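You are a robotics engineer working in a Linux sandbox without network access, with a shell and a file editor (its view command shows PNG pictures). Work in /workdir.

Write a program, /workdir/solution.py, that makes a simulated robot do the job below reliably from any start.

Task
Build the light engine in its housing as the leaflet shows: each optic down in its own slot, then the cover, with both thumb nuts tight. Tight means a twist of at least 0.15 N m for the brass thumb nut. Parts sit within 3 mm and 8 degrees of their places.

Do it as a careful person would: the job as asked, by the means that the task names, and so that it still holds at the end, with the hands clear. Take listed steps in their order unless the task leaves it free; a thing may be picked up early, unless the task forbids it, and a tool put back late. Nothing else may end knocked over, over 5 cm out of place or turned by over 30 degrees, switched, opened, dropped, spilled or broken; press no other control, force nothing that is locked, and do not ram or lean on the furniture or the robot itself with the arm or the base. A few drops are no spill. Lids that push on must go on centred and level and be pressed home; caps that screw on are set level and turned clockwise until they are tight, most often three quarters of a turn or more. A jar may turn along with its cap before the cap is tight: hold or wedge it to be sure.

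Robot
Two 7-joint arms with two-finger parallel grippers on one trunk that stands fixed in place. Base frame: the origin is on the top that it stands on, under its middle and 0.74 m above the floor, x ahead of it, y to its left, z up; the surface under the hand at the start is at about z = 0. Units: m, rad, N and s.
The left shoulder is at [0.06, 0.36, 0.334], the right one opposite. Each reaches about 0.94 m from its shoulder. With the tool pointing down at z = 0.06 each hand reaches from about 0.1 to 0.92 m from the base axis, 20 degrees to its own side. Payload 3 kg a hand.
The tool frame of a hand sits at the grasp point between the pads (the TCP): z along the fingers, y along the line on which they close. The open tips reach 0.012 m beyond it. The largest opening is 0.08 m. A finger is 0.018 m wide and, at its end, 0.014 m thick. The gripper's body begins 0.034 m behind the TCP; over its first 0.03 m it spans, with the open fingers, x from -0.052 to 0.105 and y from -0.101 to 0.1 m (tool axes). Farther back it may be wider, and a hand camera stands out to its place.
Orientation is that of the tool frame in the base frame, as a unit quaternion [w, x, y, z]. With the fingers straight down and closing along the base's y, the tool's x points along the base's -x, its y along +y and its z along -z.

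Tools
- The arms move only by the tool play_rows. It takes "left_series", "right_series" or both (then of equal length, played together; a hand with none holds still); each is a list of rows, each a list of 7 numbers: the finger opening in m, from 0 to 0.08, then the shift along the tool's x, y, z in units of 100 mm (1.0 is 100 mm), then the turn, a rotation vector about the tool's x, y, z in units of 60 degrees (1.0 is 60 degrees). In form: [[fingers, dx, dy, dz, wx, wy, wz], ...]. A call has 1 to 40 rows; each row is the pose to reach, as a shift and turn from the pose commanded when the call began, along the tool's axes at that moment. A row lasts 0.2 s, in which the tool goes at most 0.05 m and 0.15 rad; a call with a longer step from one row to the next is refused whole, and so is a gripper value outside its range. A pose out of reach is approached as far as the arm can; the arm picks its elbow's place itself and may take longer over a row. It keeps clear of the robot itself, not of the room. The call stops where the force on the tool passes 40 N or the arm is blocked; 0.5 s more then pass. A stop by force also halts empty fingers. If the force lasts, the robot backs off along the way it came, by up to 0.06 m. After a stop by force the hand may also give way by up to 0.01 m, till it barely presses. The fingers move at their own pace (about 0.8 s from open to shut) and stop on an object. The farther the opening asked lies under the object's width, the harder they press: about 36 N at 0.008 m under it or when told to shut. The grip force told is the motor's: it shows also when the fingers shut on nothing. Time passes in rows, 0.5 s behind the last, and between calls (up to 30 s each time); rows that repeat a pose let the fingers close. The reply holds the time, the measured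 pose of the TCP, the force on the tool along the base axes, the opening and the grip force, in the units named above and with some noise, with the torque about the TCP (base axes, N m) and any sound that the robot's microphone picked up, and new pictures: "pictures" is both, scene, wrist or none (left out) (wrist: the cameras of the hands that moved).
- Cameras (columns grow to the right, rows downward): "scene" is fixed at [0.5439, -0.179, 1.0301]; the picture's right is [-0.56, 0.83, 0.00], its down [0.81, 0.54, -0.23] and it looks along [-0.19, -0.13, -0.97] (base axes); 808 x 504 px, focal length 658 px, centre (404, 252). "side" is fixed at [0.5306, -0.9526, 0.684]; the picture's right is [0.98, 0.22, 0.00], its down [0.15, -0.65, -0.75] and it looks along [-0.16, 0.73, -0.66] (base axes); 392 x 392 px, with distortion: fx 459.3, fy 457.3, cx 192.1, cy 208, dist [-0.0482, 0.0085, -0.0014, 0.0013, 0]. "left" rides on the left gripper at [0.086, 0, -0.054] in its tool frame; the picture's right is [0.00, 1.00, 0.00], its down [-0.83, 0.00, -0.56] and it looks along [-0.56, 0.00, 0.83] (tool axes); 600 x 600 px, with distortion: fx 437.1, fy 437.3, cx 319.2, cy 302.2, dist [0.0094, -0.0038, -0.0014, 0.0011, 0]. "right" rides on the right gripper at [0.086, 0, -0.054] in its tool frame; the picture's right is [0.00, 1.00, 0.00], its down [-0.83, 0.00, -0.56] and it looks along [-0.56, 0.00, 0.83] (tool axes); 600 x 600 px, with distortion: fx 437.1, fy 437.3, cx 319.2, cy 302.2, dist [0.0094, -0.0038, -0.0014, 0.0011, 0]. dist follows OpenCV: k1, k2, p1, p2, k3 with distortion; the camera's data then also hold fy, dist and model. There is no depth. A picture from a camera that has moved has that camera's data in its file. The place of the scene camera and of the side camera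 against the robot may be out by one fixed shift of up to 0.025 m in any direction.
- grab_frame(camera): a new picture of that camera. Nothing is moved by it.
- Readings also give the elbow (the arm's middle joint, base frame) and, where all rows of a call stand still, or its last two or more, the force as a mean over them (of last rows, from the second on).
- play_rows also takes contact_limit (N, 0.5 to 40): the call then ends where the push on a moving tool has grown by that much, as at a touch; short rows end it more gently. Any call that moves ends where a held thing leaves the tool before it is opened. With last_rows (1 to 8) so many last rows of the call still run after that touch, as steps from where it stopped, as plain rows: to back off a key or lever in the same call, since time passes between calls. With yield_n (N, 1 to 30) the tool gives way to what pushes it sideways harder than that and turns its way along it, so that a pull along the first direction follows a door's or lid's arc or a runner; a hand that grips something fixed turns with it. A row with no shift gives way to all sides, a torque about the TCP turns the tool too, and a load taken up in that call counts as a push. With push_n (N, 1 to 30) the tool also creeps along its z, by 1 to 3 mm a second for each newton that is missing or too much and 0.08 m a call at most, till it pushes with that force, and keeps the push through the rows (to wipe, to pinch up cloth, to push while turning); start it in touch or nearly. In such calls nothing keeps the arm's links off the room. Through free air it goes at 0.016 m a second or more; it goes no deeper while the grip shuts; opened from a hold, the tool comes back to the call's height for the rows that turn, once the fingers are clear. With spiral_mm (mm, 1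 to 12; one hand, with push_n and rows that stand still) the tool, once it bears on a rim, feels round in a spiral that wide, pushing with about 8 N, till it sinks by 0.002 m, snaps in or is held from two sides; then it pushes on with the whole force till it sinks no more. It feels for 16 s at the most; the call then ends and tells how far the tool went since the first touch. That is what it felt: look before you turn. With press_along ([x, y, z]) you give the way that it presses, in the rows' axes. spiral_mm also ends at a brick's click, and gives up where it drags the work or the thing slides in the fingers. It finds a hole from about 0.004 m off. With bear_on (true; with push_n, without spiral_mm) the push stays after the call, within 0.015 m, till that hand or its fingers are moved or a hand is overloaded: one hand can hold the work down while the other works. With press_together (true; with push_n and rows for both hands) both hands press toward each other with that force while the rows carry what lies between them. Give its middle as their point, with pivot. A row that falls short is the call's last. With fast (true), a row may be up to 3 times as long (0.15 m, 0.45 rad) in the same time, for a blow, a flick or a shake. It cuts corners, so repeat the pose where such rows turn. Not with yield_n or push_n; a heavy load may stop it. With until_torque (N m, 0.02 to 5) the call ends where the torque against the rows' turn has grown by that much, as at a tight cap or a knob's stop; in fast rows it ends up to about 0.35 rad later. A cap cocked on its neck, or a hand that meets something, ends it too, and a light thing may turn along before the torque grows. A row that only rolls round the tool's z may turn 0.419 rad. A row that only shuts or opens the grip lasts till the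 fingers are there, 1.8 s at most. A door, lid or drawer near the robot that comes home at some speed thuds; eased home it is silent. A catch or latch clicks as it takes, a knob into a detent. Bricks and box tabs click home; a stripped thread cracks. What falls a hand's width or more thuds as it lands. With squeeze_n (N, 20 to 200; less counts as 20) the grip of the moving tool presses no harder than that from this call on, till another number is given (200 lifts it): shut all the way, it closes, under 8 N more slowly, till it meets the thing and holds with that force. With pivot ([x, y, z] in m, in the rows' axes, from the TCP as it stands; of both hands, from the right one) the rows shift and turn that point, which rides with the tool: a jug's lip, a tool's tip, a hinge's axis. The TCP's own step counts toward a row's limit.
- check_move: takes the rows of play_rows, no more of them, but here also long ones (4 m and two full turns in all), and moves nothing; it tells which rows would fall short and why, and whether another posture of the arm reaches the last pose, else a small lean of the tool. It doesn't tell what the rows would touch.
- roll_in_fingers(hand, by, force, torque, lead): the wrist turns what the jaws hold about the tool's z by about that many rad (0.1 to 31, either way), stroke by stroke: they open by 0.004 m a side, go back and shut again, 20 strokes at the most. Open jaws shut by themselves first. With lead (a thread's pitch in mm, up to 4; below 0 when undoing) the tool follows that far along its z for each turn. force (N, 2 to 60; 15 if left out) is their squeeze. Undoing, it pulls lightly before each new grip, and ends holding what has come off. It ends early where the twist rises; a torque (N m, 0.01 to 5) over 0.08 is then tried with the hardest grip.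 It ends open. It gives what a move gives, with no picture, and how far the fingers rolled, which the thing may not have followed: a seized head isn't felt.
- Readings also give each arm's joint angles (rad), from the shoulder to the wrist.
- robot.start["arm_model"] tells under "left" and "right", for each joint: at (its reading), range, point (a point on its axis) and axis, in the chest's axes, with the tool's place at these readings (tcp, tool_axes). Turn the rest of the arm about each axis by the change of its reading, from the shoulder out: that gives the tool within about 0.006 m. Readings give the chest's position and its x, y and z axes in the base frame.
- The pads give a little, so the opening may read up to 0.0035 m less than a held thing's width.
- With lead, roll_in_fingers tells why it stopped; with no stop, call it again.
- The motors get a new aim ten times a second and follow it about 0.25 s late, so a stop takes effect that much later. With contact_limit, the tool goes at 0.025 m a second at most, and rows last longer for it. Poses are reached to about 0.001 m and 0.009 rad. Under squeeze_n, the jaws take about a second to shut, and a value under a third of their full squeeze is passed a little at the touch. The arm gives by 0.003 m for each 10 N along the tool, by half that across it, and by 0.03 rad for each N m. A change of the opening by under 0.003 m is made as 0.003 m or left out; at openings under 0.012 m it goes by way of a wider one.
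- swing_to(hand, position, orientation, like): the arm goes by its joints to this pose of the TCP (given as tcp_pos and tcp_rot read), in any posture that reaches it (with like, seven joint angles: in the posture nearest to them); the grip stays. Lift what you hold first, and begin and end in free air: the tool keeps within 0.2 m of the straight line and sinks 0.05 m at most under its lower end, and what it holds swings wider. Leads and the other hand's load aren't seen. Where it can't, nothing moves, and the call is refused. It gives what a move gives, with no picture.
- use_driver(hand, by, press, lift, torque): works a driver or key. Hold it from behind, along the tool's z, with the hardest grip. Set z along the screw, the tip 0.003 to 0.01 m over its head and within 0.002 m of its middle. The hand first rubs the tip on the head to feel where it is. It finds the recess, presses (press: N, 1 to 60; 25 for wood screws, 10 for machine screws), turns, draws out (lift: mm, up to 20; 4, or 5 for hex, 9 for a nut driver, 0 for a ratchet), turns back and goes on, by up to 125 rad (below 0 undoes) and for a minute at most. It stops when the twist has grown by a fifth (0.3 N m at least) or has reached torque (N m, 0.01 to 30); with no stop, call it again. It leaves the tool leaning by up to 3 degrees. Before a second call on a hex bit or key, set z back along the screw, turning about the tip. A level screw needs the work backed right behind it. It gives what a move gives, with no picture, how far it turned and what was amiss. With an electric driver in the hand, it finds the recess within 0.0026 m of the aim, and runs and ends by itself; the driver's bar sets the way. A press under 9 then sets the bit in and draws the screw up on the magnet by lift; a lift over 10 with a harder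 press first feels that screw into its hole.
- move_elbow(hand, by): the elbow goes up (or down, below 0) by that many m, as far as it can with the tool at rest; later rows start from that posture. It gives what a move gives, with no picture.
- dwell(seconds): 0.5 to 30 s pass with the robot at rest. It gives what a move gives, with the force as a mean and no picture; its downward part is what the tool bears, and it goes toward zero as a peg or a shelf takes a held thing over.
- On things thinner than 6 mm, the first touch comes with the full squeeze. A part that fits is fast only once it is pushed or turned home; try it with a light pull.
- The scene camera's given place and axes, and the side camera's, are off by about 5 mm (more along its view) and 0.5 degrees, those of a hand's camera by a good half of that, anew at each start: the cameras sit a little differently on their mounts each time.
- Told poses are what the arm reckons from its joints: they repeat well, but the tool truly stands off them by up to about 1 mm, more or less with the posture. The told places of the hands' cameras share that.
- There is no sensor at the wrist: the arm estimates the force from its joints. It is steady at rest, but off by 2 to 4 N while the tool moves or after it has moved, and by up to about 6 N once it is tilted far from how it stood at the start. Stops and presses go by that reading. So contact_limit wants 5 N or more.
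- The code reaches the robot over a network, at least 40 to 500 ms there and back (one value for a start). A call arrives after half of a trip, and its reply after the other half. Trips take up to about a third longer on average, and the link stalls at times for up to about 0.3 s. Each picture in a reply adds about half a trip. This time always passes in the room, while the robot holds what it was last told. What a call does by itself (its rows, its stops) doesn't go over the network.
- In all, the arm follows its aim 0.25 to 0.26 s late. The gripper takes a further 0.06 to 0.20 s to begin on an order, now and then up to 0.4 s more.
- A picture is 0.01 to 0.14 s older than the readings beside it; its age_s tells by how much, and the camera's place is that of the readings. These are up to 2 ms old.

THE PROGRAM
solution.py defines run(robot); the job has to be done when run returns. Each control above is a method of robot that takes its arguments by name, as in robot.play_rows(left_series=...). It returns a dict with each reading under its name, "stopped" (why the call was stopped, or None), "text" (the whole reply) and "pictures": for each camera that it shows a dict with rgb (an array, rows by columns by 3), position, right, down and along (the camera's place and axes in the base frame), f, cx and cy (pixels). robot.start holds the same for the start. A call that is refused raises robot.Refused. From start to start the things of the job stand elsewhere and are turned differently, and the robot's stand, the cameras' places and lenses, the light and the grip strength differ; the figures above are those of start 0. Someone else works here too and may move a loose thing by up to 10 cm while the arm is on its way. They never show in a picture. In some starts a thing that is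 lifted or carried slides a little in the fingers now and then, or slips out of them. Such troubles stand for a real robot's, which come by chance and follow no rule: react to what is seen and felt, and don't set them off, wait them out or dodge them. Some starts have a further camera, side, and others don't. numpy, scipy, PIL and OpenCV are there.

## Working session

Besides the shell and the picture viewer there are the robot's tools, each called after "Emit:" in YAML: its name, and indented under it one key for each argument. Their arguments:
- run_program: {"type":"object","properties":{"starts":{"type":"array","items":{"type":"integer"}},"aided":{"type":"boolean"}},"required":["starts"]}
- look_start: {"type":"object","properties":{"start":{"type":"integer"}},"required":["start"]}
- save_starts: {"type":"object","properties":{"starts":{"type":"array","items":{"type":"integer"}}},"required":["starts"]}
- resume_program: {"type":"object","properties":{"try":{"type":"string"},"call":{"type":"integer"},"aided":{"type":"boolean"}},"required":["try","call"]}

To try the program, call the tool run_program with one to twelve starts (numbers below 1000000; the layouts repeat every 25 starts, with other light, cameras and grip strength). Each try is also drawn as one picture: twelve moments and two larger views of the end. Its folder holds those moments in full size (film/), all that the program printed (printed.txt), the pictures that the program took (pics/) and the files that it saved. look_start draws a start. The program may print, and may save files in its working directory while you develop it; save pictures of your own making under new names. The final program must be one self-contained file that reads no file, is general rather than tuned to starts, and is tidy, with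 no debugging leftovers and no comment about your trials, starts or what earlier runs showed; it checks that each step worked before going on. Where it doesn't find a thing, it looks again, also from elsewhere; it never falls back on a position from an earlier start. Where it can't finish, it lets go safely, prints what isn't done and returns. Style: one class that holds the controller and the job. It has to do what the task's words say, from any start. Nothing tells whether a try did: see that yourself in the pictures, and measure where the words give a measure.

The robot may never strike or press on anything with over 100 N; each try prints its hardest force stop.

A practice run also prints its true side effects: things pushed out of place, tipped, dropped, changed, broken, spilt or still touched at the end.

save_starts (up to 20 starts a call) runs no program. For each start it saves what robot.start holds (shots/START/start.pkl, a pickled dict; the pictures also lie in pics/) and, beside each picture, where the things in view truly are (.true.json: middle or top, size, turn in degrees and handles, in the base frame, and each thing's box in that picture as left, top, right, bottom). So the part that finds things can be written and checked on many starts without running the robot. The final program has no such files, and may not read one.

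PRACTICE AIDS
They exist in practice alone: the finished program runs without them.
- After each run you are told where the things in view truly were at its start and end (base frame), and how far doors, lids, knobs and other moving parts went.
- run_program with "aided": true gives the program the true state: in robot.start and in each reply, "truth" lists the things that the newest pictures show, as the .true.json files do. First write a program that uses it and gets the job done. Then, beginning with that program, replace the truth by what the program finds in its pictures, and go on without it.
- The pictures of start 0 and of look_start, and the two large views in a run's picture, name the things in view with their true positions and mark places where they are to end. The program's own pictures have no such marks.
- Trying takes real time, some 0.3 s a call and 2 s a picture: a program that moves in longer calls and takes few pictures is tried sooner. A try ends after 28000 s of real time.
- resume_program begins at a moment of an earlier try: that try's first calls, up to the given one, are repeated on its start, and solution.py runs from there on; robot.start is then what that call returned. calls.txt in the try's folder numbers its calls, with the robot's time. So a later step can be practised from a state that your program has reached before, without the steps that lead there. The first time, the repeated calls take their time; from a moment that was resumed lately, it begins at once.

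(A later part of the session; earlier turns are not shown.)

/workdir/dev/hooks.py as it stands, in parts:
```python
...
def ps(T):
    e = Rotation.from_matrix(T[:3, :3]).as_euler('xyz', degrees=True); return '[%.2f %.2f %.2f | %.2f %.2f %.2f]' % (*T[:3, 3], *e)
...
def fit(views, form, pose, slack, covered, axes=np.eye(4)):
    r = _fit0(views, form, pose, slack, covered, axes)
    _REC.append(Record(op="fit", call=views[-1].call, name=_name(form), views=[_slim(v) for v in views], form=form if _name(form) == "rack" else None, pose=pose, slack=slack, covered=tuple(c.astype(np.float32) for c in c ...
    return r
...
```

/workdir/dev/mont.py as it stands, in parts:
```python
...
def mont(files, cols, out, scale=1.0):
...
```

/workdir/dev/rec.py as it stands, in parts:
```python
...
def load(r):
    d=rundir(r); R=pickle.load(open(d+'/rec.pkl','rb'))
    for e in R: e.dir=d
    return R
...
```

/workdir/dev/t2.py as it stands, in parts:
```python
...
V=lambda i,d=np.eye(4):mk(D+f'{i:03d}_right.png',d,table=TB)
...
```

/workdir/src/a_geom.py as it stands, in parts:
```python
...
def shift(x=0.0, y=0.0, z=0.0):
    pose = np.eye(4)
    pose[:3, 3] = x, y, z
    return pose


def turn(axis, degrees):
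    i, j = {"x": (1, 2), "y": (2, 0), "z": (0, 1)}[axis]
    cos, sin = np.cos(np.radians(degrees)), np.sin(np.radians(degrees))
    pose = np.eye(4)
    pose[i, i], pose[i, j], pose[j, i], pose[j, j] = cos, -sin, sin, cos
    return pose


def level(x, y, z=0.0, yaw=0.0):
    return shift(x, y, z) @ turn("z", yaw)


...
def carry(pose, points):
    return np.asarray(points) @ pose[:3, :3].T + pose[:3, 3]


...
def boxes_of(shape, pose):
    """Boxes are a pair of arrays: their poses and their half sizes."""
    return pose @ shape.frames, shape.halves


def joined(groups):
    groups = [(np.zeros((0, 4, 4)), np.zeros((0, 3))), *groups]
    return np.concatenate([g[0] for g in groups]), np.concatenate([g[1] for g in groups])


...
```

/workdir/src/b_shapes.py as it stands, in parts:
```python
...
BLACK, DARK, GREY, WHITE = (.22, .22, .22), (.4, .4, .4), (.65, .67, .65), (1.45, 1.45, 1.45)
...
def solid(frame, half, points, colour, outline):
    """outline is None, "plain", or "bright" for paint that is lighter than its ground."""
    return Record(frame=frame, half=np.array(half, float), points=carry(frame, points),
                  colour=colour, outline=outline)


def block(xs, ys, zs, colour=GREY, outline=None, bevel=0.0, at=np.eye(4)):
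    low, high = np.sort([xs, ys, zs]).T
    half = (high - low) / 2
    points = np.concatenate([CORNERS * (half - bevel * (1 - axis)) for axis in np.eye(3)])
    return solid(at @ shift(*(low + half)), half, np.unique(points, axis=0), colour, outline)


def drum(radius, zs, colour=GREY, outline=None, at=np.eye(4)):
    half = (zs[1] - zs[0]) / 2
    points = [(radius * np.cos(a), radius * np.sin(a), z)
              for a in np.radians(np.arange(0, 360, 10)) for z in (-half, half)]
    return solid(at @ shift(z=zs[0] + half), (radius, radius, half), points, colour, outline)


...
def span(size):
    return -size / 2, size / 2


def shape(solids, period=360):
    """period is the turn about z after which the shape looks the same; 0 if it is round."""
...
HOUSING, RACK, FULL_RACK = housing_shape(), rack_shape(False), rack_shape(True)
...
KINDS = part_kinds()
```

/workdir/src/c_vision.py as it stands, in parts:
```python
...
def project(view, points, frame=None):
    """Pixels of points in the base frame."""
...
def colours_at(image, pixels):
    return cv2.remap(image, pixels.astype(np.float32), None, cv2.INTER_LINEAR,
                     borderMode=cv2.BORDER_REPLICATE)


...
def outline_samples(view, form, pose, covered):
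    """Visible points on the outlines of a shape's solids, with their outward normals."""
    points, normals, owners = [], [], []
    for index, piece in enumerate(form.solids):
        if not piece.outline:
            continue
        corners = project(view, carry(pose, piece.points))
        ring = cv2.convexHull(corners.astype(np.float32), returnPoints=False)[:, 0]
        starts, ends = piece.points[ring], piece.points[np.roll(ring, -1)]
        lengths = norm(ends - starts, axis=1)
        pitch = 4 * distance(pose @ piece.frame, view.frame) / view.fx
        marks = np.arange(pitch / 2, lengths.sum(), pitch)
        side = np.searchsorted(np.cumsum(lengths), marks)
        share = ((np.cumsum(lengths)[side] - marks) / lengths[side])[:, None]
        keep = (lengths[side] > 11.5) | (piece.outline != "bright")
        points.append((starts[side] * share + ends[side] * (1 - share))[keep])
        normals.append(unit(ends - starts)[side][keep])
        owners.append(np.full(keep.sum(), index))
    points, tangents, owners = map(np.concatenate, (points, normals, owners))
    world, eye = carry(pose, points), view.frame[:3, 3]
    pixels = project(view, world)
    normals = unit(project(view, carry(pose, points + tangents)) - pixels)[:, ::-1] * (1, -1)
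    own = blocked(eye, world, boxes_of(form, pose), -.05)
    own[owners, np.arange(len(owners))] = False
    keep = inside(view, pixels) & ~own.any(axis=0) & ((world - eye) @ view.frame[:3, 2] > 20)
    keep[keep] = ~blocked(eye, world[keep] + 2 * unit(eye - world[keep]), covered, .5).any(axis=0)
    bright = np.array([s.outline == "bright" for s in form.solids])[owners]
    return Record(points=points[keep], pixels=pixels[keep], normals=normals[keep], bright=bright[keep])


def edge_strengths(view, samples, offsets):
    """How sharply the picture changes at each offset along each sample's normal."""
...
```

```bash
cd /workdir && cat src/e_ctrl.py
```

```text
# ---------------------------------------------------------------- controller and job

STAND_OFF, LIFT, SLIDE = 45.0, 34.0, 14.0
TOUCH, SQUEEZE = 9.0, 40.0


class LightEngineBuilder:
    """Keeps a map of the bench, drives the arms through it and does the leaflet's steps."""

    def __init__(self, robot):
        self.robot = robot
        self.arms = [self.new_arm(side) for side in ("left", "right")]
        self.main = self.active = None
        self.housing = self.new_thing("housing", HOUSING)
        self.rack = self.new_thing("rack", RACK)
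        self.leaflet = self.new_thing("leaflet", LEAFLET)
        self.parts = [self.new_thing(name, KINDS[name].shape, holder) for name, holder in HOLDERS]
        self.parts += [self.new_thing(name, KINDS[name].shape)
                       for name in ("cover", "objective", "prism", "nut", "nut")]
        self.things = [self.housing, self.leaflet, self.rack, *self.parts]
        self.note(robot.start)

    def new_arm(self, side):
        model = self.robot.start["arm_model"][side]
        x, y, _ = np.subtract(model["tcp"], model["point"][0])
        return Record(side=side, plain=model["at"], bearing=np.degrees(np.arctan2(y, x)),
                      gap=80.0, load=None, held=None, error=np.eye(4), table=None,
                      calibrated=False,
                      shoulder=1000 * np.add(self.robot.start["chest position"], model["point"][0]),
                      twist=np.degrees(np.mean(model["range"][6])) * np.sign(model["axis"][6][2]))

    @staticmethod
    def new_thing(name, form, holder=None):
        """pose is None while the thing is not found; place is set once it is built in."""
        return Record(name=name, form=form, holder=holder, pose=None, place=None)

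    # -------- the map

    def clutter(self, *ignored):
        ignored = [*ignored, *(arm.load for arm in self.arms)]
        return joined(boxes_of(thing.form, thing.pose) for thing in self.things
                      if thing.pose is not None and not any(thing is other for other in ignored))

    def body(self, moving=None):
        return joined([boxes_of(MAST, np.eye(4)),
                       *(boxes_of(ARM_BASE, shift(*arm.shoulder[:2])) for arm in self.arms),
                       *(arm_boxes(arm, arm.pose, 80, arm.elbow) for arm in self.arms if arm is not moving)])

    def bounds(self):
        return joined([] if self.housing.pose is None else [boxes_of(OUT_OF_BOUNDS, self.housing.pose)])

    def room(self, arm, *ignored):
        """Gives a function that tells the least gap around the arm and its load at a pose."""
        things, body = joined([self.clutter(*ignored), self.bounds()]), self.body(arm)

        def gap_at(pose, gap, load=None, held=None):
            frames, halves = boxes_of(hand_shape(gap), pose)
            loads = [boxes_of(load.form, shift(z=-sag) @ pose @ held) for sag in (0, SLIDE) if load]
            hand = joined([(frames, halves), *loads])
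            return min(clearance(joined([hand, link_boxes(arm, pose)]), things, 15),
                       clearance(hand, body, 20) - 5, lowest(frames[FINGER_BOXES:], halves[FINGER_BOXES:]))

        return gap_at

    # -------- moving

    def note(self, reply):
        for arm in self.arms:
            w, *xyz = reply[f"{arm.side}_tcp_rot"]
            arm.pose = shift(*1000 * np.array(reply[f"{arm.side}_tcp_pos"]))
            arm.pose[:3, :3] = Rotation.from_quat([*xyz, w]).as_matrix()
            arm.opening = 1000 * reply[f"{arm.side}_finger_gap"]
            arm.elbow = 1000 * np.array(reply[f"{arm.side}_elbow"])
            arm.joints = reply[f"{arm.side}_joint angles"]
            arm.force = np.array(reply[f"{arm.side}_wrist_force"])  #DEV
        return reply

    @staticmethod
    def series(arm, poses):
        rows, spin = [], np.zeros(3)
        for pose in poses:
            step = step_of(inv(arm.pose) @ pose)
            spin = min(step[3:], step[3:] - 360 * unit(step[3:]), key=lambda same: norm(same - spin))
            rows.append(np.r_[arm.gap / 1000, step[:3] / 100, spin / 60].tolist())
        return {f"{arm.side}_series": rows}

    def play(self, arm, poses, **options):
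        """Runs through the poses and comes to rest; tells whether nothing stopped the arm."""
        for first in range(0, len(poses), 30):
            some = poses[first:first + 30]
            rows = between(arm.pose, some[0]) + some[1:] + some[-1:]
            if len(rows) > 40 or self.note(self.robot.play_rows(**self.series(arm, rows), **options))["stopped"]:
                return False
        return True

    def glide(self, arm, goal, pace=20.0, **options):
        return self.play(arm, between(arm.pose, goal, pace), **options)

    def set_gap(self, arm, gap, **options):
        arm.gap = float(np.clip(gap, 0, 80))
        self.play(arm, [arm.pose] * 2, **options)

    def in_reach(self, arm, *legs):
        """Asks the robot whether it can follow these lists of poses."""
        every = sum(map(len, legs)) // (38 - len(legs)) + 1
        poses = [pose for leg in legs for pose in leg[::-every][::-1]]
        try:
            return "fall short" not in self.robot.check_move(**self.series(arm, poses))["text"]
        except self.robot.Refused:
            return False

    @staticmethod
    def route(arm, start, goal, gap_at):
        """The lowest free way that rises, swings round the shoulder and sinks to the goal."""
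        limits = [(end, gap_at(end) - 1) for end in (start, goal)]

        def free(pose):
            needed = min(gap + .2 * norm((pose - end)[:2, 3]) + .1 * angle(pose, end) for end, gap in limits)
            return strain(arm, pose) < strained and gap_at(pose) >= min(needed, 10)

        strained = max(1, strain(arm, start) + .2)
        ends = np.array([polar(arm, start), polar(arm, goal)])
        for height, radii in product((0, 100, 125, 160, 220, 320, 440), ((0, 900), (330, 900), (330, 360), (480, 600))):
            tops = ends.copy()
            tops[:, 1], tops[:, 2] = np.clip(ends[:, 1], *radii), np.maximum(ends[:, 2], height)
            legs = [arc(arm, ends[0], tops[0]), arc(arm, *tops), arc(arm, tops[1], ends[1])]
            if all(free(pose) for leg in legs for pose in leg):
                return [pose for leg in legs for pose in leg[1::2] + leg[-1:]] or [goal]
        return None

    def way_to(self, arm, goal):
        gap_at = self.room(arm)
        return self.route(arm, arm.pose, goal, lambda pose: gap_at(pose, round(arm.opening), arm.load, arm.held))

    def travel(self, arm, goal):
        way = self.way_to(arm, goal)
        return bool(way) and self.in_reach(arm, way) and self.play(arm, way) and distance(arm.pose, goal) < 8

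    def unwind(self, arm):
        """Brings an arm whose elbow has wandered round back to its plain posture."""
        if abs(arm.joints[2]) < 1 and norm(arm.elbow - posture(arm, arm.pose).elbow) < 130:
            return
        log("unwind", arm.joints, arm.elbow - posture(arm, arm.pose).elbow)  #DEV
        with suppress(self.robot.Refused):
            self.note(self.robot.move_elbow(hand=arm.side, by=.1))
        rest = from_polar(arm, (arm.bearing, 420, 380, -arm.twist, 0, 0))
        if self.travel(arm, rest):
            with suppress(self.robot.Refused):
                self.note(self.robot.swing_to(
                    hand=arm.side, position=(rest[:3, 3] / 1000).tolist(), like=arm.plain,
                    orientation=np.roll(Rotation.from_matrix(rest[:3, :3]).as_quat(), 1).tolist()))
        log("unwound", arm.joints, inv(rest) @ arm.pose)  #DEV

    def park(self, arm):
        """Takes an arm up and as far to its own side as the bounds allow."""
        gap_at = self.room(arm)
        for bearing in np.sign(arm.shoulder[1]) * np.arange(60, -90, -10):
            goal = from_polar(arm, (bearing, 330, 560, -arm.twist, 0, 0))
            if gap_at(goal, 80) >= 15 and (distance(arm.pose, goal) < 8 or self.travel(arm, goal)):
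                return

    def take_over(self, arm):
        if self.active is not arm:
            self.active = arm
            self.park(self.other(arm))

    def other(self, arm):
        return self.arms[arm is self.arms[0]]

    # -------- seeing

    def view_of(self, picture, arm=None):
        told = shift(*1000 * np.array(picture["position"]))
        axes = np.transpose([picture["right"], picture["down"], picture["along"]])
        told[:3, :3] = Rotation.from_matrix(axes).as_matrix()
        view = Record(image=np.asarray(picture["rgb"], np.float32), told=told, frame=told,
                      fx=picture["f"], fy=picture.get("fy", picture["f"]), cx=picture["cx"], cy=picture["cy"],
                      dist=picture.get("dist", [0] * 5), robot=self.body(arm))
        if arm:
            frames, halves = boxes_of(hand_shape(round(arm.opening)), arm.pose)
            view.robot = joined([view.robot, (frames[:FINGER_BOXES], halves[:FINGER_BOXES])])
            view.frame = told @ arm.error
        view.table = table_colour(view, joined([view.robot, self.clutter(), self.bounds()]))
        if arm:
            arm.table = view.table = view.table if arm.table is None else arm.table
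        return view

    def look(self, arm):
        return self.view_of(self.robot.grab_frame(camera=arm.side)["pictures"][arm.side], arm)

    def look_at(self, arm, target, range_, tilt=CAMERA_TILT, twist=None):
        """Takes a picture of a point, from as near the wished tilt and twist as is free."""
        twist = polar(arm, arm.pose)[3] if twist is None else twist
        gap_at, choices = self.room(arm), []
        for heading, lean in product(range(0, 360, 30), (0, -17, 17, -34)):
            pose = camera_pose(target, heading, tilt + lean, range_)
            safe = self.leaflet.pose is not None or pose[2, 3] > 290
            if safe and strain(arm, pose) < .5 and gap_at(pose, 80) >= 15:
                choices.append((abs(polar(arm, pose)[3] - twist) + 4 * abs(lean) + 100 * strain(arm, pose), pose))
        for _, pose in sorted(choices, key=lambda choice: choice[0])[:5]:
            self.take_over(arm)
            if self.travel(arm, pose):
                return self.look(arm)
        return None

    def seek(self, view, thing, centre, radius):
        """Seeks a thing in a picture; if it shows there, the map is updated."""
        form, sweep, rests = self.form_of(thing), 360, [np.eye(4)]
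        if thing is self.leaflet:
            sweep, rests = 90, [turn("z", yaw_of(self.housing.pose) - 45)]
            centre, radius = carry(self.housing.pose, (-60, 270, 0)), 250
        covered, best = self.clutter(thing, *self.riders(thing)), 0
        for rest in rests:
            for likeness, pose in detect(view, form, centre, radius, joined([covered, view.robot, self.bounds()]), rest, sweep):
                if likeness > .25:
                    found = fit([view], form, pose, (4, 4, 0, 0, 0, 3 if form.period else 0), covered)
                    log("seek", thing.name, likeness, found.support, found.count, ps(found.pose))  #DEV
                    if found.support > .55 and found.support + likeness > max(best, 1.1):
                        best = found.support + likeness
                        self.put(thing, found.pose)
        return best > 0

    def riders(self, thing):
        return [part for part in self.parts if thing is self.rack and part.holder is not None]

    def form_of(self, thing):
        loads = [piece for part in self.riders(thing) for piece in plate_solids(part.name, part.holder)]
        return shape(thing.form.solids + loads) if loads else thing.form

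    def put(self, thing, pose):
        thing.pose = pose
        for part in self.riders(thing):
            part.pose = None if pose is None else pose @ part.holder

    def missing(self):
        return [thing for thing in self.things if thing.pose is None and thing.holder is None]

    def search(self, near):
        """Looks over the bench, beginning near a point, until nothing is missing."""
        spots = carry(self.housing.pose, [(x, y, 0) for x in (-600, -340, -80, 180) for y in (-110, 190)])
        for spot in sorted(spots, key=lambda spot: norm(spot - near)):
            if not self.missing():
                return
            view = self.look_at(self.main, spot, 470) or self.look_at(self.other(self.main), spot, 470)
            for thing in self.missing() if view else ():
                self.seek(view, thing, spot, 300)

    def find_housing(self):
        for arm in self.arms:
            self.travel(arm, from_polar(arm, (polar(arm, arm.pose)[0], 330, 560, -arm.twist, 0, 0)))
        middle = np.array([350.0, 0, 0])
        for camera in ("scene", "side"):
            if camera in self.robot.start["pictures"]:
                view = self.view_of(self.robot.grab_frame(camera=camera)["pictures"][camera])
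                if self.seek(view, self.housing, middle, 600):
                    break
        else:
            if not any(self.seek(self.look(arm), self.housing, middle, 600) for arm in self.arms):
                raise RuntimeError("the housing is not to be seen")
        self.main = min(self.arms, key=lambda arm: norm(arm.shoulder - self.housing.pose[:3, 3]))
        middle = carry(self.housing.pose, HOUSING.middle)
        for twist in (None, -60, 60):
            view = self.look_at(self.main, middle, 470, twist=twist)
            if view and self.seek(view, self.housing, middle, 120):
                return
        raise RuntimeError("the housing does not show from nearby")

    def calibrate(self, arm):
        """Finds how the hand's camera sits on its mount, from views all round the housing."""
        doubt = np.array([3, 3, 4, .3, .3, .3, 30, 30, 1, .1, .1, 3])
        start, errors, matches = self.housing.pose, np.zeros(12), []

        def misses(guess):
            mount, pose = nudge(guess[:6]), start @ nudge(guess[6:])
            return np.concatenate([guess / doubt] + [
                .5 * np.sum((project(m.view, carry(pose, m.points), m.view.told @ mount) - m.pixels) * m.normals, 1)
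                for m in matches])

        for twist, tilt, range_ in ((-110, 10, 300), (-110, 0, 180), (-45, 34, 200), (0, 0, 180),
                                    (45, 34, 280), (110, 0, 180), (110, 30, 220)):
            view = self.look_at(arm, carry(start, (-20, 40, FLOOR)), range_, tilt, twist)
            if not view:
                continue
            slack = (1, 1, 1, .3, .3, .3) if len(matches) > 3 else (3, 3, 3, .3, .3, .7)
            found = fit([view], HOUSING, start @ nudge(errors[6:]), slack, self.clutter(self.housing))
            if found.support > .6:
                matches += found.matches
                errors = least_squares(misses, errors).x
                arm.error = nudge(errors[:6])
            log("cal", found.support, found.count, errors, 2 * np.std(misses(errors)))  #DEV
        arm.calibrated = len(matches) > 3
        return start @ nudge(errors[6:])
```

```bash
cd /workdir && cat src/f_job.py build.py dev/hooks.py dev/lg.sh dev/rec.py
```

```text
    # -------- planning

    def plan(self, arm, part, goals, steepest):
        """The easiest grip and ways by which an arm brings a part to one of the goals."""
        gap_at, twist = self.room(arm, part), polar(arm, arm.pose)[3]

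        def effort(tool, gap):
            worst = strain(arm, tool, tool @ shift(z=-STAND_OFF), shift(z=LIFT) @ tool)
            if worst >= 1:
                return np.inf
            free = min(gap_at(tool @ shift(z=-back), gap) for back in (0, 20))
            return 20 * worst + 25 / free if free > .9 else np.inf

        options = []
        for grip in grips_of(part):
            take = part.pose @ grip.pose
            cost = grip.cost + effort(take, grip.width + 8) if grip.tilt <= steepest else np.inf
            if cost < np.inf:
                start = polar(arm, take)[3:]
                costs = [effort(goal @ grip.pose, grip.width + 6)
                         + .03 * norm(polar(arm, goal @ grip.pose)[3:] - start) for goal in goals]
                options.append((cost + .01 * abs(start[0] - twist) + min(costs), grip, goals[np.argmin(costs)]))
        for cost, grip, goal in sorted(options, key=lambda option: option[0])[:25]:
            if cost == np.inf:
                break
            self.take_over(arm)
            gap_at = self.room(arm, part)
            take, put = part.pose @ grip.pose, goal @ grip.pose
            ready, clear = take @ shift(z=-STAND_OFF), put @ shift(z=-STAND_OFF)
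            lifted, hover = shift(z=LIFT) @ take, shift(z=LIFT) @ put
            legs = [self.way_to(arm, ready), between(ready, take), between(take, lifted),
                    self.route(arm, lifted, hover, lambda pose: gap_at(pose, grip.width, part, inv(grip.pose))),
                    between(hover, put), between(put, clear)]
            log("option", arm.side, part.name, cost, ps(grip.pose), [bool(leg) for leg in legs], polar(arm, take), polar(arm, put))  #DEV
            if all(legs) and self.in_reach(arm, *legs):
                spare = 24 if min(gap_at(take, grip.width + wider) for wider in (8, 24)) > 6 else 8
                return Record(arm=arm, grip=grip, goal=goal, way=legs[0], spare=spare)
        return None

    def free_spots(self, part):
        """Places on the bench, handy for the main arm, with room for a part and the fingers."""
        others = joined([self.clutter(part), self.body(self.active), self.bounds()])
        size = norm(part.form.points[:, :2], axis=1).max()
        pad, spots = shape(column(size + 25, (0, 60))), []
        for x, y in product(range(-400, 201, 30), range(-160, 201, 30)):
            spot = carry(self.housing.pose, (x, y, 0)) * (1, 1, 0)
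            if 320 < norm(spot[:2] - self.main.shoulder[:2]) < 680:
                free = clearance(boxes_of(pad, shift(*spot)), others)
                if free > 3:
                    spots.append((norm(spot - part.pose[:3, 3]) - 5 * free, spot))
        return [spot for _, spot in sorted(spots, key=lambda entry: entry[0])[:12:3]]

    def plan_step(self, part, place):
        """Plans to build a part in, or else to set it down where it is easier to take."""
        steepest = 0 if part.name == "nut" else 30
        plan = self.plan(self.main, part, likes_of(part, self.housing.pose @ place), steepest)
        if plan:
            plan.final = True
            return plan
        for spot, arm in product(self.free_spots(part), (self.main, self.other(self.main))):
            plan = self.plan(arm, part, [level(*spot, yaw) for yaw in range(0, 360, 30)], 60)
            if plan:
                plan.final = False
                return plan
        raise RuntimeError(f"no hand can get at the {part.name}")

    # -------- handling

    def locate(self, view, part):
        """Measures a part's pose in a picture from close by; tells whether it is still there."""
        if part.holder is not None:
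            found = fit([view], self.form_of(self.rack), self.rack.pose, (2, 2, 1, 0, 0, 1),
                        self.clutter(self.rack, *self.riders(self.rack)))
            log("rack", found.support, found.count, found.pose)  #DEV
            if found.support < .6:
                return False
            self.put(self.rack, found.pose)
        slack = (.4, .4, 0, 0, 0, .7) if part.holder is not None else (3, 3, 0, 0, 0, 3 if part.form.period else 0)
        found = fit([view], part.form, part.pose, slack, self.clutter(part))
        log("locate", part.name, found.support, found.count, found.pose, inv(part.pose) @ found.pose)  #DEV
        if found.support > .5:
            part.pose = found.pose
        return found.support > .5

    def take(self, plan, part):
        arm, tool = plan.arm, part.pose @ plan.grip.pose
        self.set_gap(arm, plan.grip.width + plan.spare)
        self.glide(arm, tool @ shift(z=-26))
        if self.glide(arm, tool, 3, contact_limit=TOUCH):
            self.set_gap(arm, 0, squeeze_n=SQUEEZE)
            log("gripped", arm.opening, arm.force, inv(tool) @ arm.pose)  #DEV
            if abs(arm.opening - plan.grip.width) < 3.6:
                off = step_of(inv(arm.pose) @ tool) * (1, 0, 1, 0, 1, 0)
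                arm.load, arm.held, part.holder = part, nudge(off) @ inv(plan.grip.pose), None
                return self.glide(arm, shift(z=LIFT) @ arm.pose, 6)
        self.let_go(arm, plan.grip.width + plan.spare)
        return False

    def let_go(self, arm, gap):
        self.set_gap(arm, gap)
        arm.load = arm.held = None
        self.glide(arm, arm.pose @ shift(z=-STAND_OFF), 12)

    def measure_slide(self, arm, view):
        """Measures how far the load has slid down in the fingers."""
        part, pose, covered = arm.load, arm.pose @ arm.held, self.clutter()
        stayed = fit([view], part.form, pose, (.1, .1, .05, 0, 0, 0), covered)
        slid = fit([view], part.form, shift(z=-7) @ stayed.pose, (.05, .05, 6, 0, 0, 0), covered)
        log("held", stayed.support, stayed.count, slid.support, slid.count, (slid.pose - pose)[:3, 3])  #DEV
        if slid.support > stayed.support + .08:
            arm.held = inv(arm.pose) @ shift(z=(slid.pose - pose)[2, 3]) @ pose

    def lower(self, arm, goal, rim):
        """Lets the load down on its goal, slowly where it may touch; gives the height left."""
        tool = goal @ inv(arm.held)
        poses = [arm.pose]
        for height, pace in ((rim + 2, 4), (rim - 3, 1.2), (2, 3), (-1, 1.1)):
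            if -1 <= height < poses[-1][2, 3] - tool[2, 3]:
                poses += between(poses[-1], shift(z=height) @ tool, pace)
        self.play(arm, poses, contact_limit=TOUCH)
        log("lowered", inv(tool) @ arm.pose, arm.force)  #DEV
        return arm.pose[2, 3] - tool[2, 3]

    def wiggle(self, arm, radius):
        """Presses the load down lightly while moving it in small circles."""
        rock = radius * 21 / max(21, arm.load.form.points[:, 0].max())
        centre = shift(*arm.pose[:3, 3])
        poses = [centre @ level(radius * np.cos(1.05 * row), radius * np.sin(1.05 * row), 0, rock * np.sin(.6 * row))
                 @ inv(centre) @ arm.pose for row in range(12)]
        self.play(arm, poses + [arm.pose], push_n=6, press_along=(-arm.pose[2, :3]).tolist())

    def insert(self, arm, part, place):
        """Lowers the load into its place, feeling round where it meets the rim."""
        view = self.look(arm)
        self.measure_slide(arm, view)
        covered = joined([self.clutter(self.housing), boxes_of(part.form, arm.pose @ arm.held)])
        housing = fit([view], HOUSING, self.housing.pose, (.5, .5, .4, 0, 0, .15), covered)
        log("housing", housing.support, housing.count, inv(self.housing.pose @ place) @ housing.pose @ place)  #DEV
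        goal = (housing.pose if housing.support > .6 else self.housing.pose) @ place
        rim = KINDS[part.name].depth
        self.glide(arm, shift(z=rim + 4) @ goal @ inv(arm.held), 5)
        for radius in (1, 1, 1.7, 2.4):
            if self.lower(arm, goal, rim) < 1.3:
                return True
            self.measure_slide(arm, self.look(arm))
            if (arm.pose @ arm.held - goal)[2, 3] < 2:
                return True
            if part.name == "nut":
                snap(self)  #DEV
                raise RuntimeError("nut")
            self.wiggle(arm, radius)
        return self.lower(arm, goal, rim) < 2

    def tighten(self, arm):
        return True

    def do_step(self, name, place):
        part = next(part for part in self.parts if part.name == name and part.place is None)
        for _ in range(6):
            self.unwind(self.active)
            plan = self.plan_step(part, place)
            arm, before = plan.arm, part.pose
            arm.gap = 80.0
            self.play(arm, plan.way)
            if not self.locate(self.look(arm), part):
                self.put(self.rack if part.holder is not None else part, None)
                self.search(before[:3, 3])
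                continue
            if not self.take(plan, part):
                continue
            if not self.travel(arm, shift(z=LIFT) @ plan.goal @ plan.grip.pose):
                raise RuntimeError("travel failed")
            if plan.final:
                if not self.insert(arm, part, inv(self.housing.pose) @ plan.goal):
                    raise RuntimeError("insert failed")
                part.place = place
            else:
                self.measure_slide(arm, self.look(arm))
                self.lower(arm, plan.goal, 0)
            part.pose = plan.goal
            self.let_go(arm, plan.grip.width + 6)
            if plan.final:
                found = fit([self.look(arm)], part.form, part.pose, (1, 1, 1, 1, 1, 1), self.clutter(part))
                log("DONE", name, found.support, found.count, inv(part.pose) @ found.pose)  #DEV
                return
        raise RuntimeError(f"the {name} would not go in")

    def build(self):
        self.find_housing()
        self.search(carry(self.housing.pose, (-60, 190, 0)))
        self.housing.pose = self.calibrate(self.main)
        for t in self.things:  #DEV
            if t.holder is None: log("MAP", t.name, t.pose)  #DEV
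        for name, place in STEPS:
            log("STEP", name); snap(self)  #DEV
            self.do_step(name, place)
        snap(self)  #DEV


def run(robot):
    LightEngineBuilder(robot).build()
import sys,glob,re
mode=sys.argv[1] if len(sys.argv)>1 else 'dev'
s=''.join(open(f).read() for f in sorted(glob.glob('/workdir/src/[a-z]_*.py')))
if mode=='final': s=''.join(l for l in s.splitlines(True) if '#DEV' not in l)
else:
    s+=open('/workdir/dev/hooks.py').read()
    for f in sys.argv[2:]: s+=open(f).read()
compile(s,'solution.py','exec'); open('/workdir/solution.py','w').write(s); print(len(s.splitlines()),'lines')


# ---- development hooks
import pickle as _pk, time as _tm, traceback as _tb
_REC = []; _N = Record(calls=0, pic=0, t=0.0, t0=_tm.process_time(), checks=0)
_LOG = open("log.txt", "w")
def _f(a):
    if isinstance(a, (float, np.floating)): return "%.2f" % a
    if isinstance(a, np.ndarray): return ps(a) if a.shape == (4, 4) else "[" + " ".join("%.2f" % x for x in a.ravel()) + "]"
    return str(a)
def log(*a):
    _LOG.write("%d %s\n" % (_N.calls, " ".join(map(_f, a)))); _LOG.flush()
def ps(T):
    e = Rotation.from_matrix(T[:3, :3]).as_euler('xyz', degrees=True); return '[%.2f %.2f %.2f | %.2f %.2f %.2f]' % (*T[:3, 3], *e)
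def _slim(v):
    return Record(**{k: x for k, x in vars(v).items() if k != "image"})
_fit0, _detect0, _view0 = fit, detect, LightEngineBuilder.view_of
def _name(form):
    for n, k in KINDS.items():
        if k.shape is form: return n
    return "housing" if form is HOUSING else "leaflet" if form is LEAFLET else "rack"
def fit(views, form, pose, slack, covered, axes=np.eye(4)):
    r = _fit0(views, form, pose, slack, covered, axes)
    _REC.append(Record(op="fit", call=views[-1].call, name=_name(form), views=[_slim(v) for v in views], form=form if _name(form) == "rack" else None, pose=pose, slack=slack, covered=tuple(c.astype(np.float32) for c in covered), axes=axes, out=r.pose, support=r.support, count=r.count))
    return r
def detect(view, form, centre, radius, covered, *a):
    r = _detect0(view, form, centre, radius, covered, *a)
    _REC.append(Record(op="detect", call=view.call, name=_name(form), views=[_slim(view)], form=form if _name(form) == "rack" else None, centre=centre, radius=radius, covered=tuple(c.astype(np.float32) for c in covered), args=a, out=r))
    return r
def _view(self, picture, arm=None):
    v = _view0(self, picture, arm); v.call = _N.calls; v.tool = arm.pose if arm else None
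    return v
LightEngineBuilder.view_of = _view
class _Spy:
    def __init__(s, r): s.r = r; s.start = r.start; s.Refused = r.Refused
    def __getattr__(s, n):
        def call(**k):
            _N.calls += 1
            try: r = getattr(s.r, n)(**k)
            except s.r.Refused as e:
                log("REFUSED", n, str(e)[:200]); raise
            if r.get("stopped"): log("STOP", "touch" if "as much as was asked" in r["stopped"] else r["stopped"])
            if n == "check_move" and "short" in r["text"]: log("short", r["text"][r["text"].find("("):][:120])
            if n == "roll_in_fingers": log("roll", k, {a: b for a, b in r.items() if a not in s.start})
            elif n != "check_move" and n != "grab_frame":
                x = {a: b for a, b in r.items() if a not in s.start and "mean" not in a and "so far" not in a and "allow" not in a and "stopped in" not in a}
                if x: log("extra", x)
            _N.t = r.get("time", _N.t)
            return r
        return call
_SNAP = {}
def snap(b):
    forms = [t.form for t in b.things]
    for t in b.things: t.form = None
    _SNAP[_N.calls] = _pk.dumps({k: v for k, v in vars(b).items() if k != "robot"})
    for t, f in zip(b.things, forms): t.form = f
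def restore(b, blob):
    import zlib, base64
    vars(b).update(_pk.loads(zlib.decompress(base64.b85decode(blob))))
    for t in b.things: t.form = KINDS[t.name].shape if t.name in KINDS else {"housing": HOUSING, "rack": RACK, "leaflet": LEAFLET}[t.name]
    b.note(b.robot.dwell(seconds=.5))
def run(robot):
    b = LightEngineBuilder(_Spy(robot))
    try: DEV_MAIN(b) if "DEV_MAIN" in globals() else b.build()
    except Exception: log("CRASH", _tb.format_exc()); print(_tb.format_exc().splitlines()[-1])
    log("END sim", _N.t, "cpu", _tm.process_time() - _N.t0)
    _pk.dump(_SNAP, open("snap.pkl", "wb"))
    _pk.dump(_REC, open("rec.pkl", "wb"))
#!/bin/bash
# lg.sh run.start regex [from] [to]
d=$(python3 -c "import sys; sys.path.insert(0,'/workdir/dev'); from mont import rundir; print(rundir('$1'))")
grep -E "^[0-9]+ ($2)" $d/log.txt | awk -v a=${3:-0} -v b=${4:-99999} '$1>=a && $1<=b' | sed -E 's/-?\b0\.00\b/0/g' | cut -c1-${W:-170}
import sys; sys.path.insert(0,'/workdir/dev')
from off import *
from mont import rundir
_idx={}
def image_of(d,v):
    if d not in _idx: _idx[d]=[(f,np.array(json.load(open(f))['position'])*1e3) for f in sorted(glob.glob(d+'/pics/*.json'),key=lambda f:int(f.split('/')[-1].split('_')[0]))]
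    c=[f for f,p in _idx[d] if norm(p-v.told[:3,3])<.01 and '/000_' not in f]
    if len(c)>1 and hasattr(v,'sum'): c=[f for f in c if int(cv2.imread(f[:-5]+'.png').sum())==v.sum] or c
    return cv2.imread(c[0][:-5]+'.png')[...,::-1].astype(np.float32)
def load(r):
    d=rundir(r); R=pickle.load(open(d+'/rec.pkl','rb'))
    for e in R: e.dir=d
    return R
def views(e): return [Record(**vars(v),image=image_of(e.dir,v)) for v in e.views]
def form(e): return KINDS[e.name].shape if e.name in KINDS else {'housing':HOUSING,'leaflet':LEAFLET}.get(e.name,e.form)
def crop(e,pose=None,size=400,f=None):
    v=views(e)[-1]; f=f or form(e); pose=e.out if pose is None else pose
    px=project(v,carry(pose,f.points)).clip(0,v.image.shape[1::-1]); c=(px.min(0)+px.max(0))/2; h=max(np.ptp(px,axis=0).max()*.65,30); z=size/2/h
    M=np.array([[z,0,size/2-z*c[0]],[0,z,size/2-z*c[1]]]); im=cv2.warpAffine((255*(v.image[...,::-1]/255)**.8).clip(0,255).astype(np.uint8),M,(size,size),flags=cv2.INTER_CUBIC)
    for p in outline_samples(v,f,pose,joined([e.covered,v.robot])).pixels: cv2.circle(im,tuple(np.round((M[:,:2]@p+M[:,2])*4).astype(int).tolist()),3,(0,255,0),-1,8,2)
    im=im[::-1,::-1].copy(); cv2.putText(im,f"{e.dir.split('/')[-1]}:{e.call} {e.name} {getattr(e,'support',0):.2f}",(3,14),0,.5,(0,255,255),1); return im
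if __name__=='__main__':
    # rec.py run cols size call[:name] ...
    R=load(sys.argv[1]); ims=[]
    for a in sys.argv[4:]:
        c,_,n=a.partition(':'); es=[e for e in R if e.op=='fit' and e.call==int(c) and (n in e.name if n else e.name not in('housing','rack'))]
        ims.append(crop(es[-1],size=int(sys.argv[3])))
    mont(ims,int(sys.argv[2]),'/workdir/view/m1.png')
```

```bash
cd /workdir && ls runs runs/013_start6 runs/013_start6/film && cat dev/off.py dev/mont.py dev/show.py dev/x1.py dev/t5.py | cut -c1-260
```

```text
runs:
003_start0
004_start0
005_start6
006_start0
007_start0
008_start10
008_start6
009_start2
009_start6
009_start7
010_start6
011_start2
012_start2
013_start2
013_start6

runs/013_start6:
calls.txt
film
film.png
log.txt
pics
printed.txt
rec.pkl
snap.pkl
solution.py

runs/013_start6/film:
00_0s.png
01_16s.png
02_35s.png
03_55s.png
04_77s.png
05_98s.png
06_109s.png
07_134s.png
08_161s.png
09_192s.png
10_235s.png
11_279s.png
import json,glob,time,sys,pickle
for f in ('a_geom','b_shapes','c_vision','d_arm'): exec(compile(open(f'/workdir/src/{f}.py').read(),f,'exec'))
sys.path.insert(0,'/workdir/dev')
from mont import mont
np.set_printoptions(precision=2,suppress=True,linewidth=170)
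MOUNT=shift(86,0,-54); MOUNT[:3,:3]=np.array([[0,1,0],[-.827,0,-.5622],[-.5622,0,.827]]).T
NONE=joined([])
def mk(png,delta=np.eye(4),gap=80,table=None):
    p=json.load(open(png[:-4]+'.json')); im=cv2.imread(png)[...,::-1].astype(np.float32)
    T=shift(*np.array(p['position'])*1e3); T[:3,:3]=Rotation.from_matrix(np.array([p['right'],p['down'],p['along']]).T).as_matrix()
    v=Record(image=im,told=T,frame=T@delta,fx=p['f'],fy=p.get('fy',p['f']),cx=p['cx'],cy=p['cy'],dist=p.get('dist',[0]*5),robot=NONE)
    v.table=np.median(im.reshape(-1,3),0) if table is None else np.array(table,np.float32)
    if 'left' in png or 'right' in png:
        v.tool=T@inv(MOUNT); b=boxes_of(hand_shape(gap),v.tool); v.robot=(b[0][:6],b[1][:6])
    return v
def ps(T):
    e=Rotation.from_matrix(T[:3,:3]).as_euler('xyz',degrees=True); return '[%.2f %.2f %.2f | %.2f %.2f %.2f]'%(*T[:3,3],*e)
def draw(v,items,z=1,cov=NONE):
    im=cv2.resize(v.image[...,::-1].clip(0,255).astype(np.uint8),None,fx=z,fy=z,interpolation=cv2.INTER_CUBIC)
    for form,T in items:
        for p in outline_samples(v,form,T,joined([cov,v.robot])).pixels: cv2.circle(im,tuple(np.round(((p+.5)*z-.5)*4).astype(int).tolist()),3,(0,255,0),-1,8,2)
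    return im
import sys, cv2, numpy as np
import glob
def rundir(r):
    if r=='last': return sorted(glob.glob('/workdir/runs/*'))[-1]
    if '/' in r: return r
    a,_,b=r.partition('.'); return (glob.glob(f'/workdir/runs/{int(a):03d}_start{b}') if b else glob.glob(f'/workdir/runs/{int(a):03d}_*'))[0]
def mont(files, cols, out, scale=1.0):
    ims=[cv2.imread(f) if isinstance(f,str) else f for f in files]
    h=max(i.shape[0] for i in ims); w=max(i.shape[1] for i in ims)
    rows=(len(ims)+cols-1)//cols
    M=np.zeros((rows*h,cols*w,3),np.uint8)
    for k,i in enumerate(ims):
        M[(k//cols)*h:(k//cols)*h+i.shape[0],(k%cols)*w:(k%cols)*w+i.shape[1]]=i
    if scale!=1: M=cv2.resize(M,None,fx=scale,fy=scale,interpolation=cv2.INTER_AREA if scale<1 else cv2.INTER_CUBIC)
    cv2.imwrite(out,M)
if __name__=='__main__':
    mont(sys.argv[4:],int(sys.argv[2]),sys.argv[1],float(sys.argv[3]))
import sys,glob; sys.path.insert(0,'/workdir/dev')
from mont import *
# show.py run cols scale ids...
run=rundir(sys.argv[1])
ims=[]
for n in sys.argv[4:]:
    for f in sorted(glob.glob(f'{run}/pics/{int(n):03d}_*.png')):
        i=cv2.imread(f)
        if 'left' in f or 'right' in f: i=i[::-1,::-1].copy()
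        cv2.putText(i,n,(3,14),0,.5,(0,255,255),1)
        ims.append(i)
mont(ims,int(sys.argv[2]),'/workdir/view/m1.png',float(sys.argv[3]))
def DEV_MAIN(b):
    b.find_housing(); arm=b.main
    def show(n):
        r=b.note(b.robot.dwell(seconds=.5)); side=unit(np.cross(wrist_of(arm,arm.pose)-arm.shoulder,(0,0,1)))
        log("Q",n,int((arm.elbow-arm.shoulder)@side),int(arm.elbow[2]),np.degrees(r[arm.side+'_joint angles']).round().astype(int).tolist())
    show('start')
    for p in ((-10,480,320,0,0,0),(-10,480,320,120,0,0),(-10,480,320,-120,0,0),(-10,480,320,0,0,0),(-10,480,120,0,0,0),(15,340,120,100,0,0),(-10,480,120,0,0,0),(15,340,120,-100,0,0),(-10,480,120,0,0,0),(-10,400,120,0,30,0),(-10,400,120,0,-30,0),(-10,400,120,0,
        ok=b.travel(arm,from_polar(arm,p)); show((p,ok))
    b.note(b.robot.move_elbow(hand=arm.side,by=.3)); show('elbow')
    b.play(arm,[arm.pose]*20); show('rest')
from rec import *
from t2 import V
d,H=pickle.load(open('cal6.pkl','rb')); cov=boxes_of(HOUSING,H)
ids=[86,99,101,106]; vs=[V(i,d) for i in ids]
f=fit(vs,KINDS['objective'].shape,level(340,54,0,111),(2,2,0,0,0,2),cov); print(ps(f.pose),f.support)
ims=[]
import rec
for v in vs:
    rec.views=lambda e:[v]
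    ims.append(crop(Record(name='objective',out=f.pose,covered=cov,dir='',call=0),size=400))
ids=[3,30,50,76]; vs=[V(i,d) for i in ids]
ids=[99,101,104,111]; vs=[V(i,d) for i in ids]
f=fit(vs,KINDS['cover'].shape,level(205.5,-5.5,0,58.2),(2,2,0,0,0,2),cov); print(ps(f.pose),f.support)
for v in vs:
    im=draw(v,[(KINDS['cover'].shape,f.pose)],2)[::-1,::-1]; ims.append((255*(im[400:800,360:760]/255)**.6).astype(np.uint8))
mont(ims,4,'/workdir/view/m1.png')
```

View /workdir/start0/pics/000_side.png

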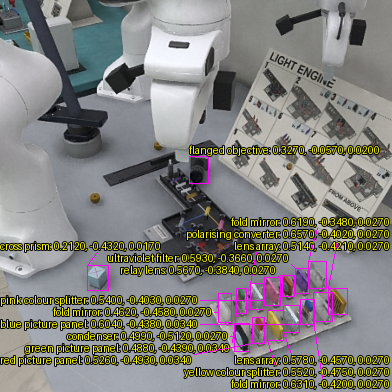

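```bash
cd /workdir/dev && cat t2.py | head -12 | cut -c1-220; cat > t6.py <<'E'
from rec import *
from t2 import V
d,H=pickle.load(open('cal6.pkl','rb')); cov=boxes_of(HOUSING,H)
ids=[86,99,101,106]; vs=[V(i,d) for i in ids]
f=fit(vs,KINDS['objective'].shape,level(340,54,0,111),(2,2,0,0,0,2),cov); print(ps(f.pose),f.support)
ims=[]
for v in vs:
    px=project(v,carry(f.pose,KINDS['objective'].shape.points)); c=(px.min(0)+px.max(0))/2; h=np.ptp(px,axis=0).max()*.6; z=400/2/h
    M=np.array([[z,0,200-z*c[0]],[0,z,200-z*c[1]]]); ims.append(cv2.warpAffine((255*(v.image[...,::-1]/255)**.6).clip(0,255).astype(np.uint8),M,(400,400),flags=cv2.INTER_CUBIC)[::-1,::-1])
    print([ (y,np.round((colours_at(v.image,project(v,carry(f.pose,[(0,y,20+r)]))[None])[0,0]/v.table).mean(),2).item()) for y,r in ((-28,17),(-24,17),(-20,17),(-16,17),(-12,17),(-8,17),(-6,16),(-5,16),(-4,16),(-3,15),(-2,15),(0,15),(6,15),(15,13.5),(28,20))])
mont(ims,4,'/workdir/view/m1.png')
E
python3 t6.py; cd ..; dev/lg.sh 13.2 "gripped" | head -20
```

```text
from off import *
D='/workdir/runs/005_start6/pics/'
TB=(130,133,141)
V=lambda i,d=np.eye(4):mk(D+f'{i:03d}_right.png',d,table=TB)
def calib(ids,H):
    x=np.zeros(12); ms=[]
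        v=V(i,nudge(x[:6])); t=time.time()
        f=fit([v],HOUSING,H@nudge(x[6:]),(3,3,3,.3,.3,.7) if k<3 else (1,1,1,.3,.3,.3),NONE); ms+=f.matches
        def res(x):
            r=[np.sum((project(m.view,carry(H@nudge(x[6:]),m.points),m.view.told@nudge(x[:6]))-m.pixels)*m.normals,1)*.5 for m in ms]
            return np.concatenate(r+[x/[3,3,4,.3,.3,.3,30,30,1,.1,.1,3]])
[339.86 53.66 0.00 | 0.00 0.00 110.94] 0.7131578947368421
[(-28, 0.23999999463558197), (-24, 0.27000001072883606), (-20, 0.38999998569488525), (-16, 0.3700000047683716), (-12, 0.3799999952316284), (-8, 0.20999999344348907), (-6, 0.4399999976158142), (-5, 0.8500000238418579), (-4, 0.8700000047683716), (-3, 0.3499999940395355), (-2, 0.25), (0, 0.25), (6, 0.25), (15, 0.23999999463558197), (28, 0.8100000023841858)]
[(-28, 0.20999999344348907), (-24, 0.2800000011920929), (-20, 0.4300000071525574), (-16, 0.44999998807907104), (-12, 0.4300000071525574), (-8, 0.15000000596046448), (-6, 0.5199999809265137), (-5, 0.8600000143051147), (-4, 0.8199999928474426), (-3, 0.30000001192092896), (-2, 0.2199999988079071), (0, 0.23000000417232513), (6, 0.23999999463558197), (15, 0.23000000417232513), (28, 0.8500000238418579)]
[(-28, 0.4000000059604645), (-24, 0.3499999940395355), (-20, 0.5199999809265137), (-16, 0.5099999904632568), (-12, 0.49000000953674316), (-8, 0.25), (-6, 0.3199999928474426), (-5, 0.5899999737739563), (-4, 0.7699999809265137), (-3, 0.33000001311302185), (-2, 0.27000001072883606), (0, 0.2800000011920929), (6, 0.27000001072883606), (15, 0.5), (28, 0.7799999713897705)]
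[(-28, 0.23000000417232513), (-24, 0.2199999988079071), (-20, 0.4399999976158142), (-16, 0.4300000071525574), (-12, 0.41999998688697815), (-8, 0.11999999731779099), (-6, 0.3199999928474426), (-5, 0.9200000166893005), (-4, 0.949999988079071), (-3, 0.23000000417232513), (-2, 0.23000000417232513), (0, 0.2199999988079071), (6, 0.23000000417232513), (15, 0.20999999344348907), (28, 0.6899999976158142)]
52 gripped 26.10 [1.10 2.20 0.80] [0 -0.46 -0.10 | -0.13 -0.06 -0.03]
68 gripped 28.10 [-1.40 0.30 -0.80] [-0.02 0.06 -0.15 | -0.40 0.13 -0.35]
84 gripped 28.10 [0.10 -0.10 -1.00] [-0.13 -0.72 -0.29 | 0.40 0.17 0.12]
100 gripped 5.00 [-1.00 -0.10 0.90] [-0.51 0.24 0.43 | -0.06 0.14 0.04]
116 gripped 5.00 [0 2.10 0.20] [-0.77 0.52 0.13 | -0.27 0.08 -0.20]
134 gripped 5.00 [0.10 2.00 0.40] [0.66 0.48 -0.16 | -0.07 0.04 0.27]
151 gripped 41.90 [1.20 0.80 -0.50] [-0.15 0.44 -0.74 | 0 0 0.23]
170 gripped 28.10 [-1.50 -1.00 0] [-0.08 0.35 -0.25 | 0.18 -0.22 0.18]
186 gripped 5.00 [1.10 -0.10 1.10] [0.17 0.51 0.14 | -0.04 -0.12 0.14]
206 gripped 5.00 [0.30 1.40 -0.10] [-0.69 -0.17 -0.43 | 0.03 -0.02 0.13]
```

View /workdir/view/m1.png

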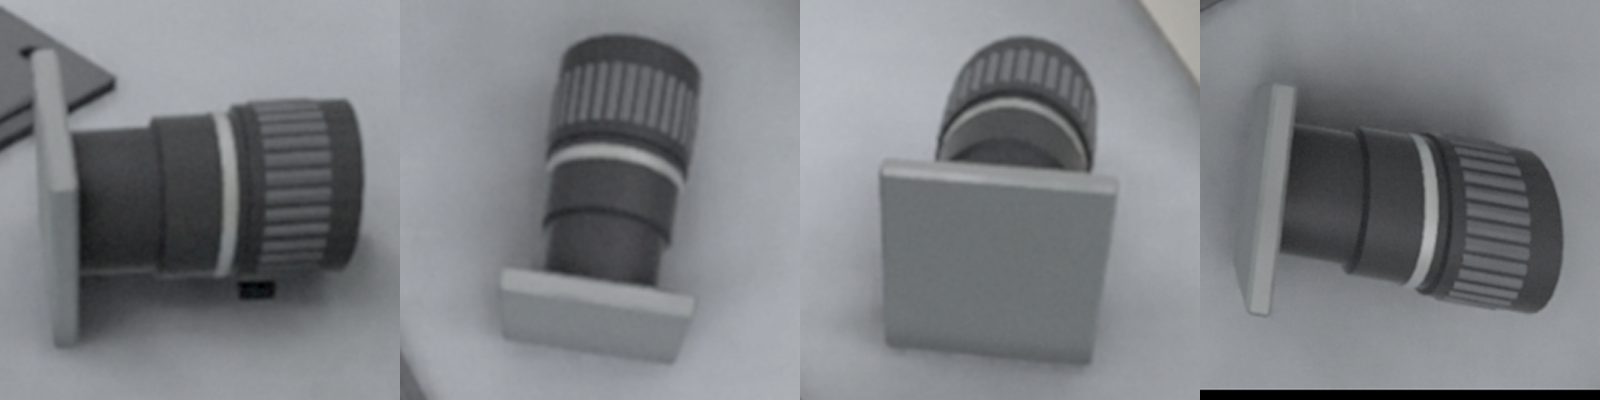

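```bash
cd /workdir && python3 - <<'E'
import re
p='src/c_vision.py'; s=open(p).read()
s=s.replace('''keep = (lengths[side] > 11.5) | (piece.outline != "bright")''','''keep = (lengths[side] > 11.5) | (piece.outline == "plain")''')
open(p,'w').write(s)
p='src/b_shapes.py'; s=open(p).read()
s=s.replace('''    """outline is None, "plain", or "bright" for paint that is lighter than its ground."""
''','''    """outline tells what shows of the solid's outline: None, all of it ("plain"),
    its long "sides", or the long sides of "bright" paint on a darker ground.
    """
''')
open(p,'w').write(s)
E
cd dev && cat > t6.py <<'E'
from rec import *
from t2 import V
d,H=pickle.load(open('cal6.pkl','rb')); cov=boxes_of(HOUSING,H)
ids=[86,99,101,106]; vs=[V(i,d) for i in ids]
barrel = shift(z=20) @ turn("x", -90)
def mkf(p):
    return shape([block(span(p['w']), (25.5, 30.5), (0, p['h']), GREY, "plain", .8),
                     drum(p['r1'], (p['y1'], 25.5), BLACK, "sides", barrel),
                     drum(p['r2'], (p['y4'], p['y1']), BLACK, "sides", barrel),
                     drum(p['r4'], (p['y3'], p['y2']), GREY, "plain", barrel),
                     drum(p['r3'], (p['y5'], p['y4']), BLACK, "plain", barrel)])
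p=dict(w=44,h=40,r1=13,r2=15,r3=17,r4=15.3,y1=9.5,y2=-3.2,y3=-5.8,y4=-7,y5=-30.5)
pose=level(339.86,53.66,0,111)
def score(f,pose):
    return np.concatenate([(lambda e:e/(e+.1))(edge_strengths(v,outline_samples(v,f,pose,joined([cov,v.robot])),np.array([0.]))[:,0]) for v in vs]).mean()
for it in range(3):
    r=fit(vs,mkf(p),pose,(1,1,0,0,0,1),cov); pose=r.pose; print(ps(pose),r.support,score(mkf(p),pose))
    for k in p:
        c=p[k]+np.arange(-1.5,1.6,.25); p[k]=float(c[np.argmax([score(mkf({**p,k:x}),pose) for x in c])])
    print(p)
E
python3 t6.py
```

```text
[339.86 53.62 0.00 | 0.00 0.00 110.88] 0.7759472817133443 0.4661252
{'w': 44.0, 'h': 40.0, 'r1': 13.25, 'r2': 15.0, 'r3': 16.5, 'r4': 16.05, 'y1': 8.5, 'y2': -3.95, 'y3': -5.8, 'y4': -8.5, 'y5': -30.25}
[339.87 53.62 0.00 | 0.00 0.00 110.95] 0.8673139158576052 0.4969381
{'w': 44.0, 'h': 40.0, 'r1': 13.25, 'r2': 15.0, 'r3': 16.75, 'r4': 16.05, 'y1': 8.5, 'y2': -4.7, 'y3': -5.8, 'y4': -9.5, 'y5': -30.0}
[339.88 53.66 0.00 | 0.00 0.00 111.02] 0.8601626016260162 0.49905068
{'w': 44.0, 'h': 40.0, 'r1': 13.25, 'r2': 15.0, 'r3': 16.75, 'r4': 16.05, 'y1': 8.75, 'y2': -4.7, 'y3': -5.8, 'y4': -9.5, 'y5': -30.0}
```

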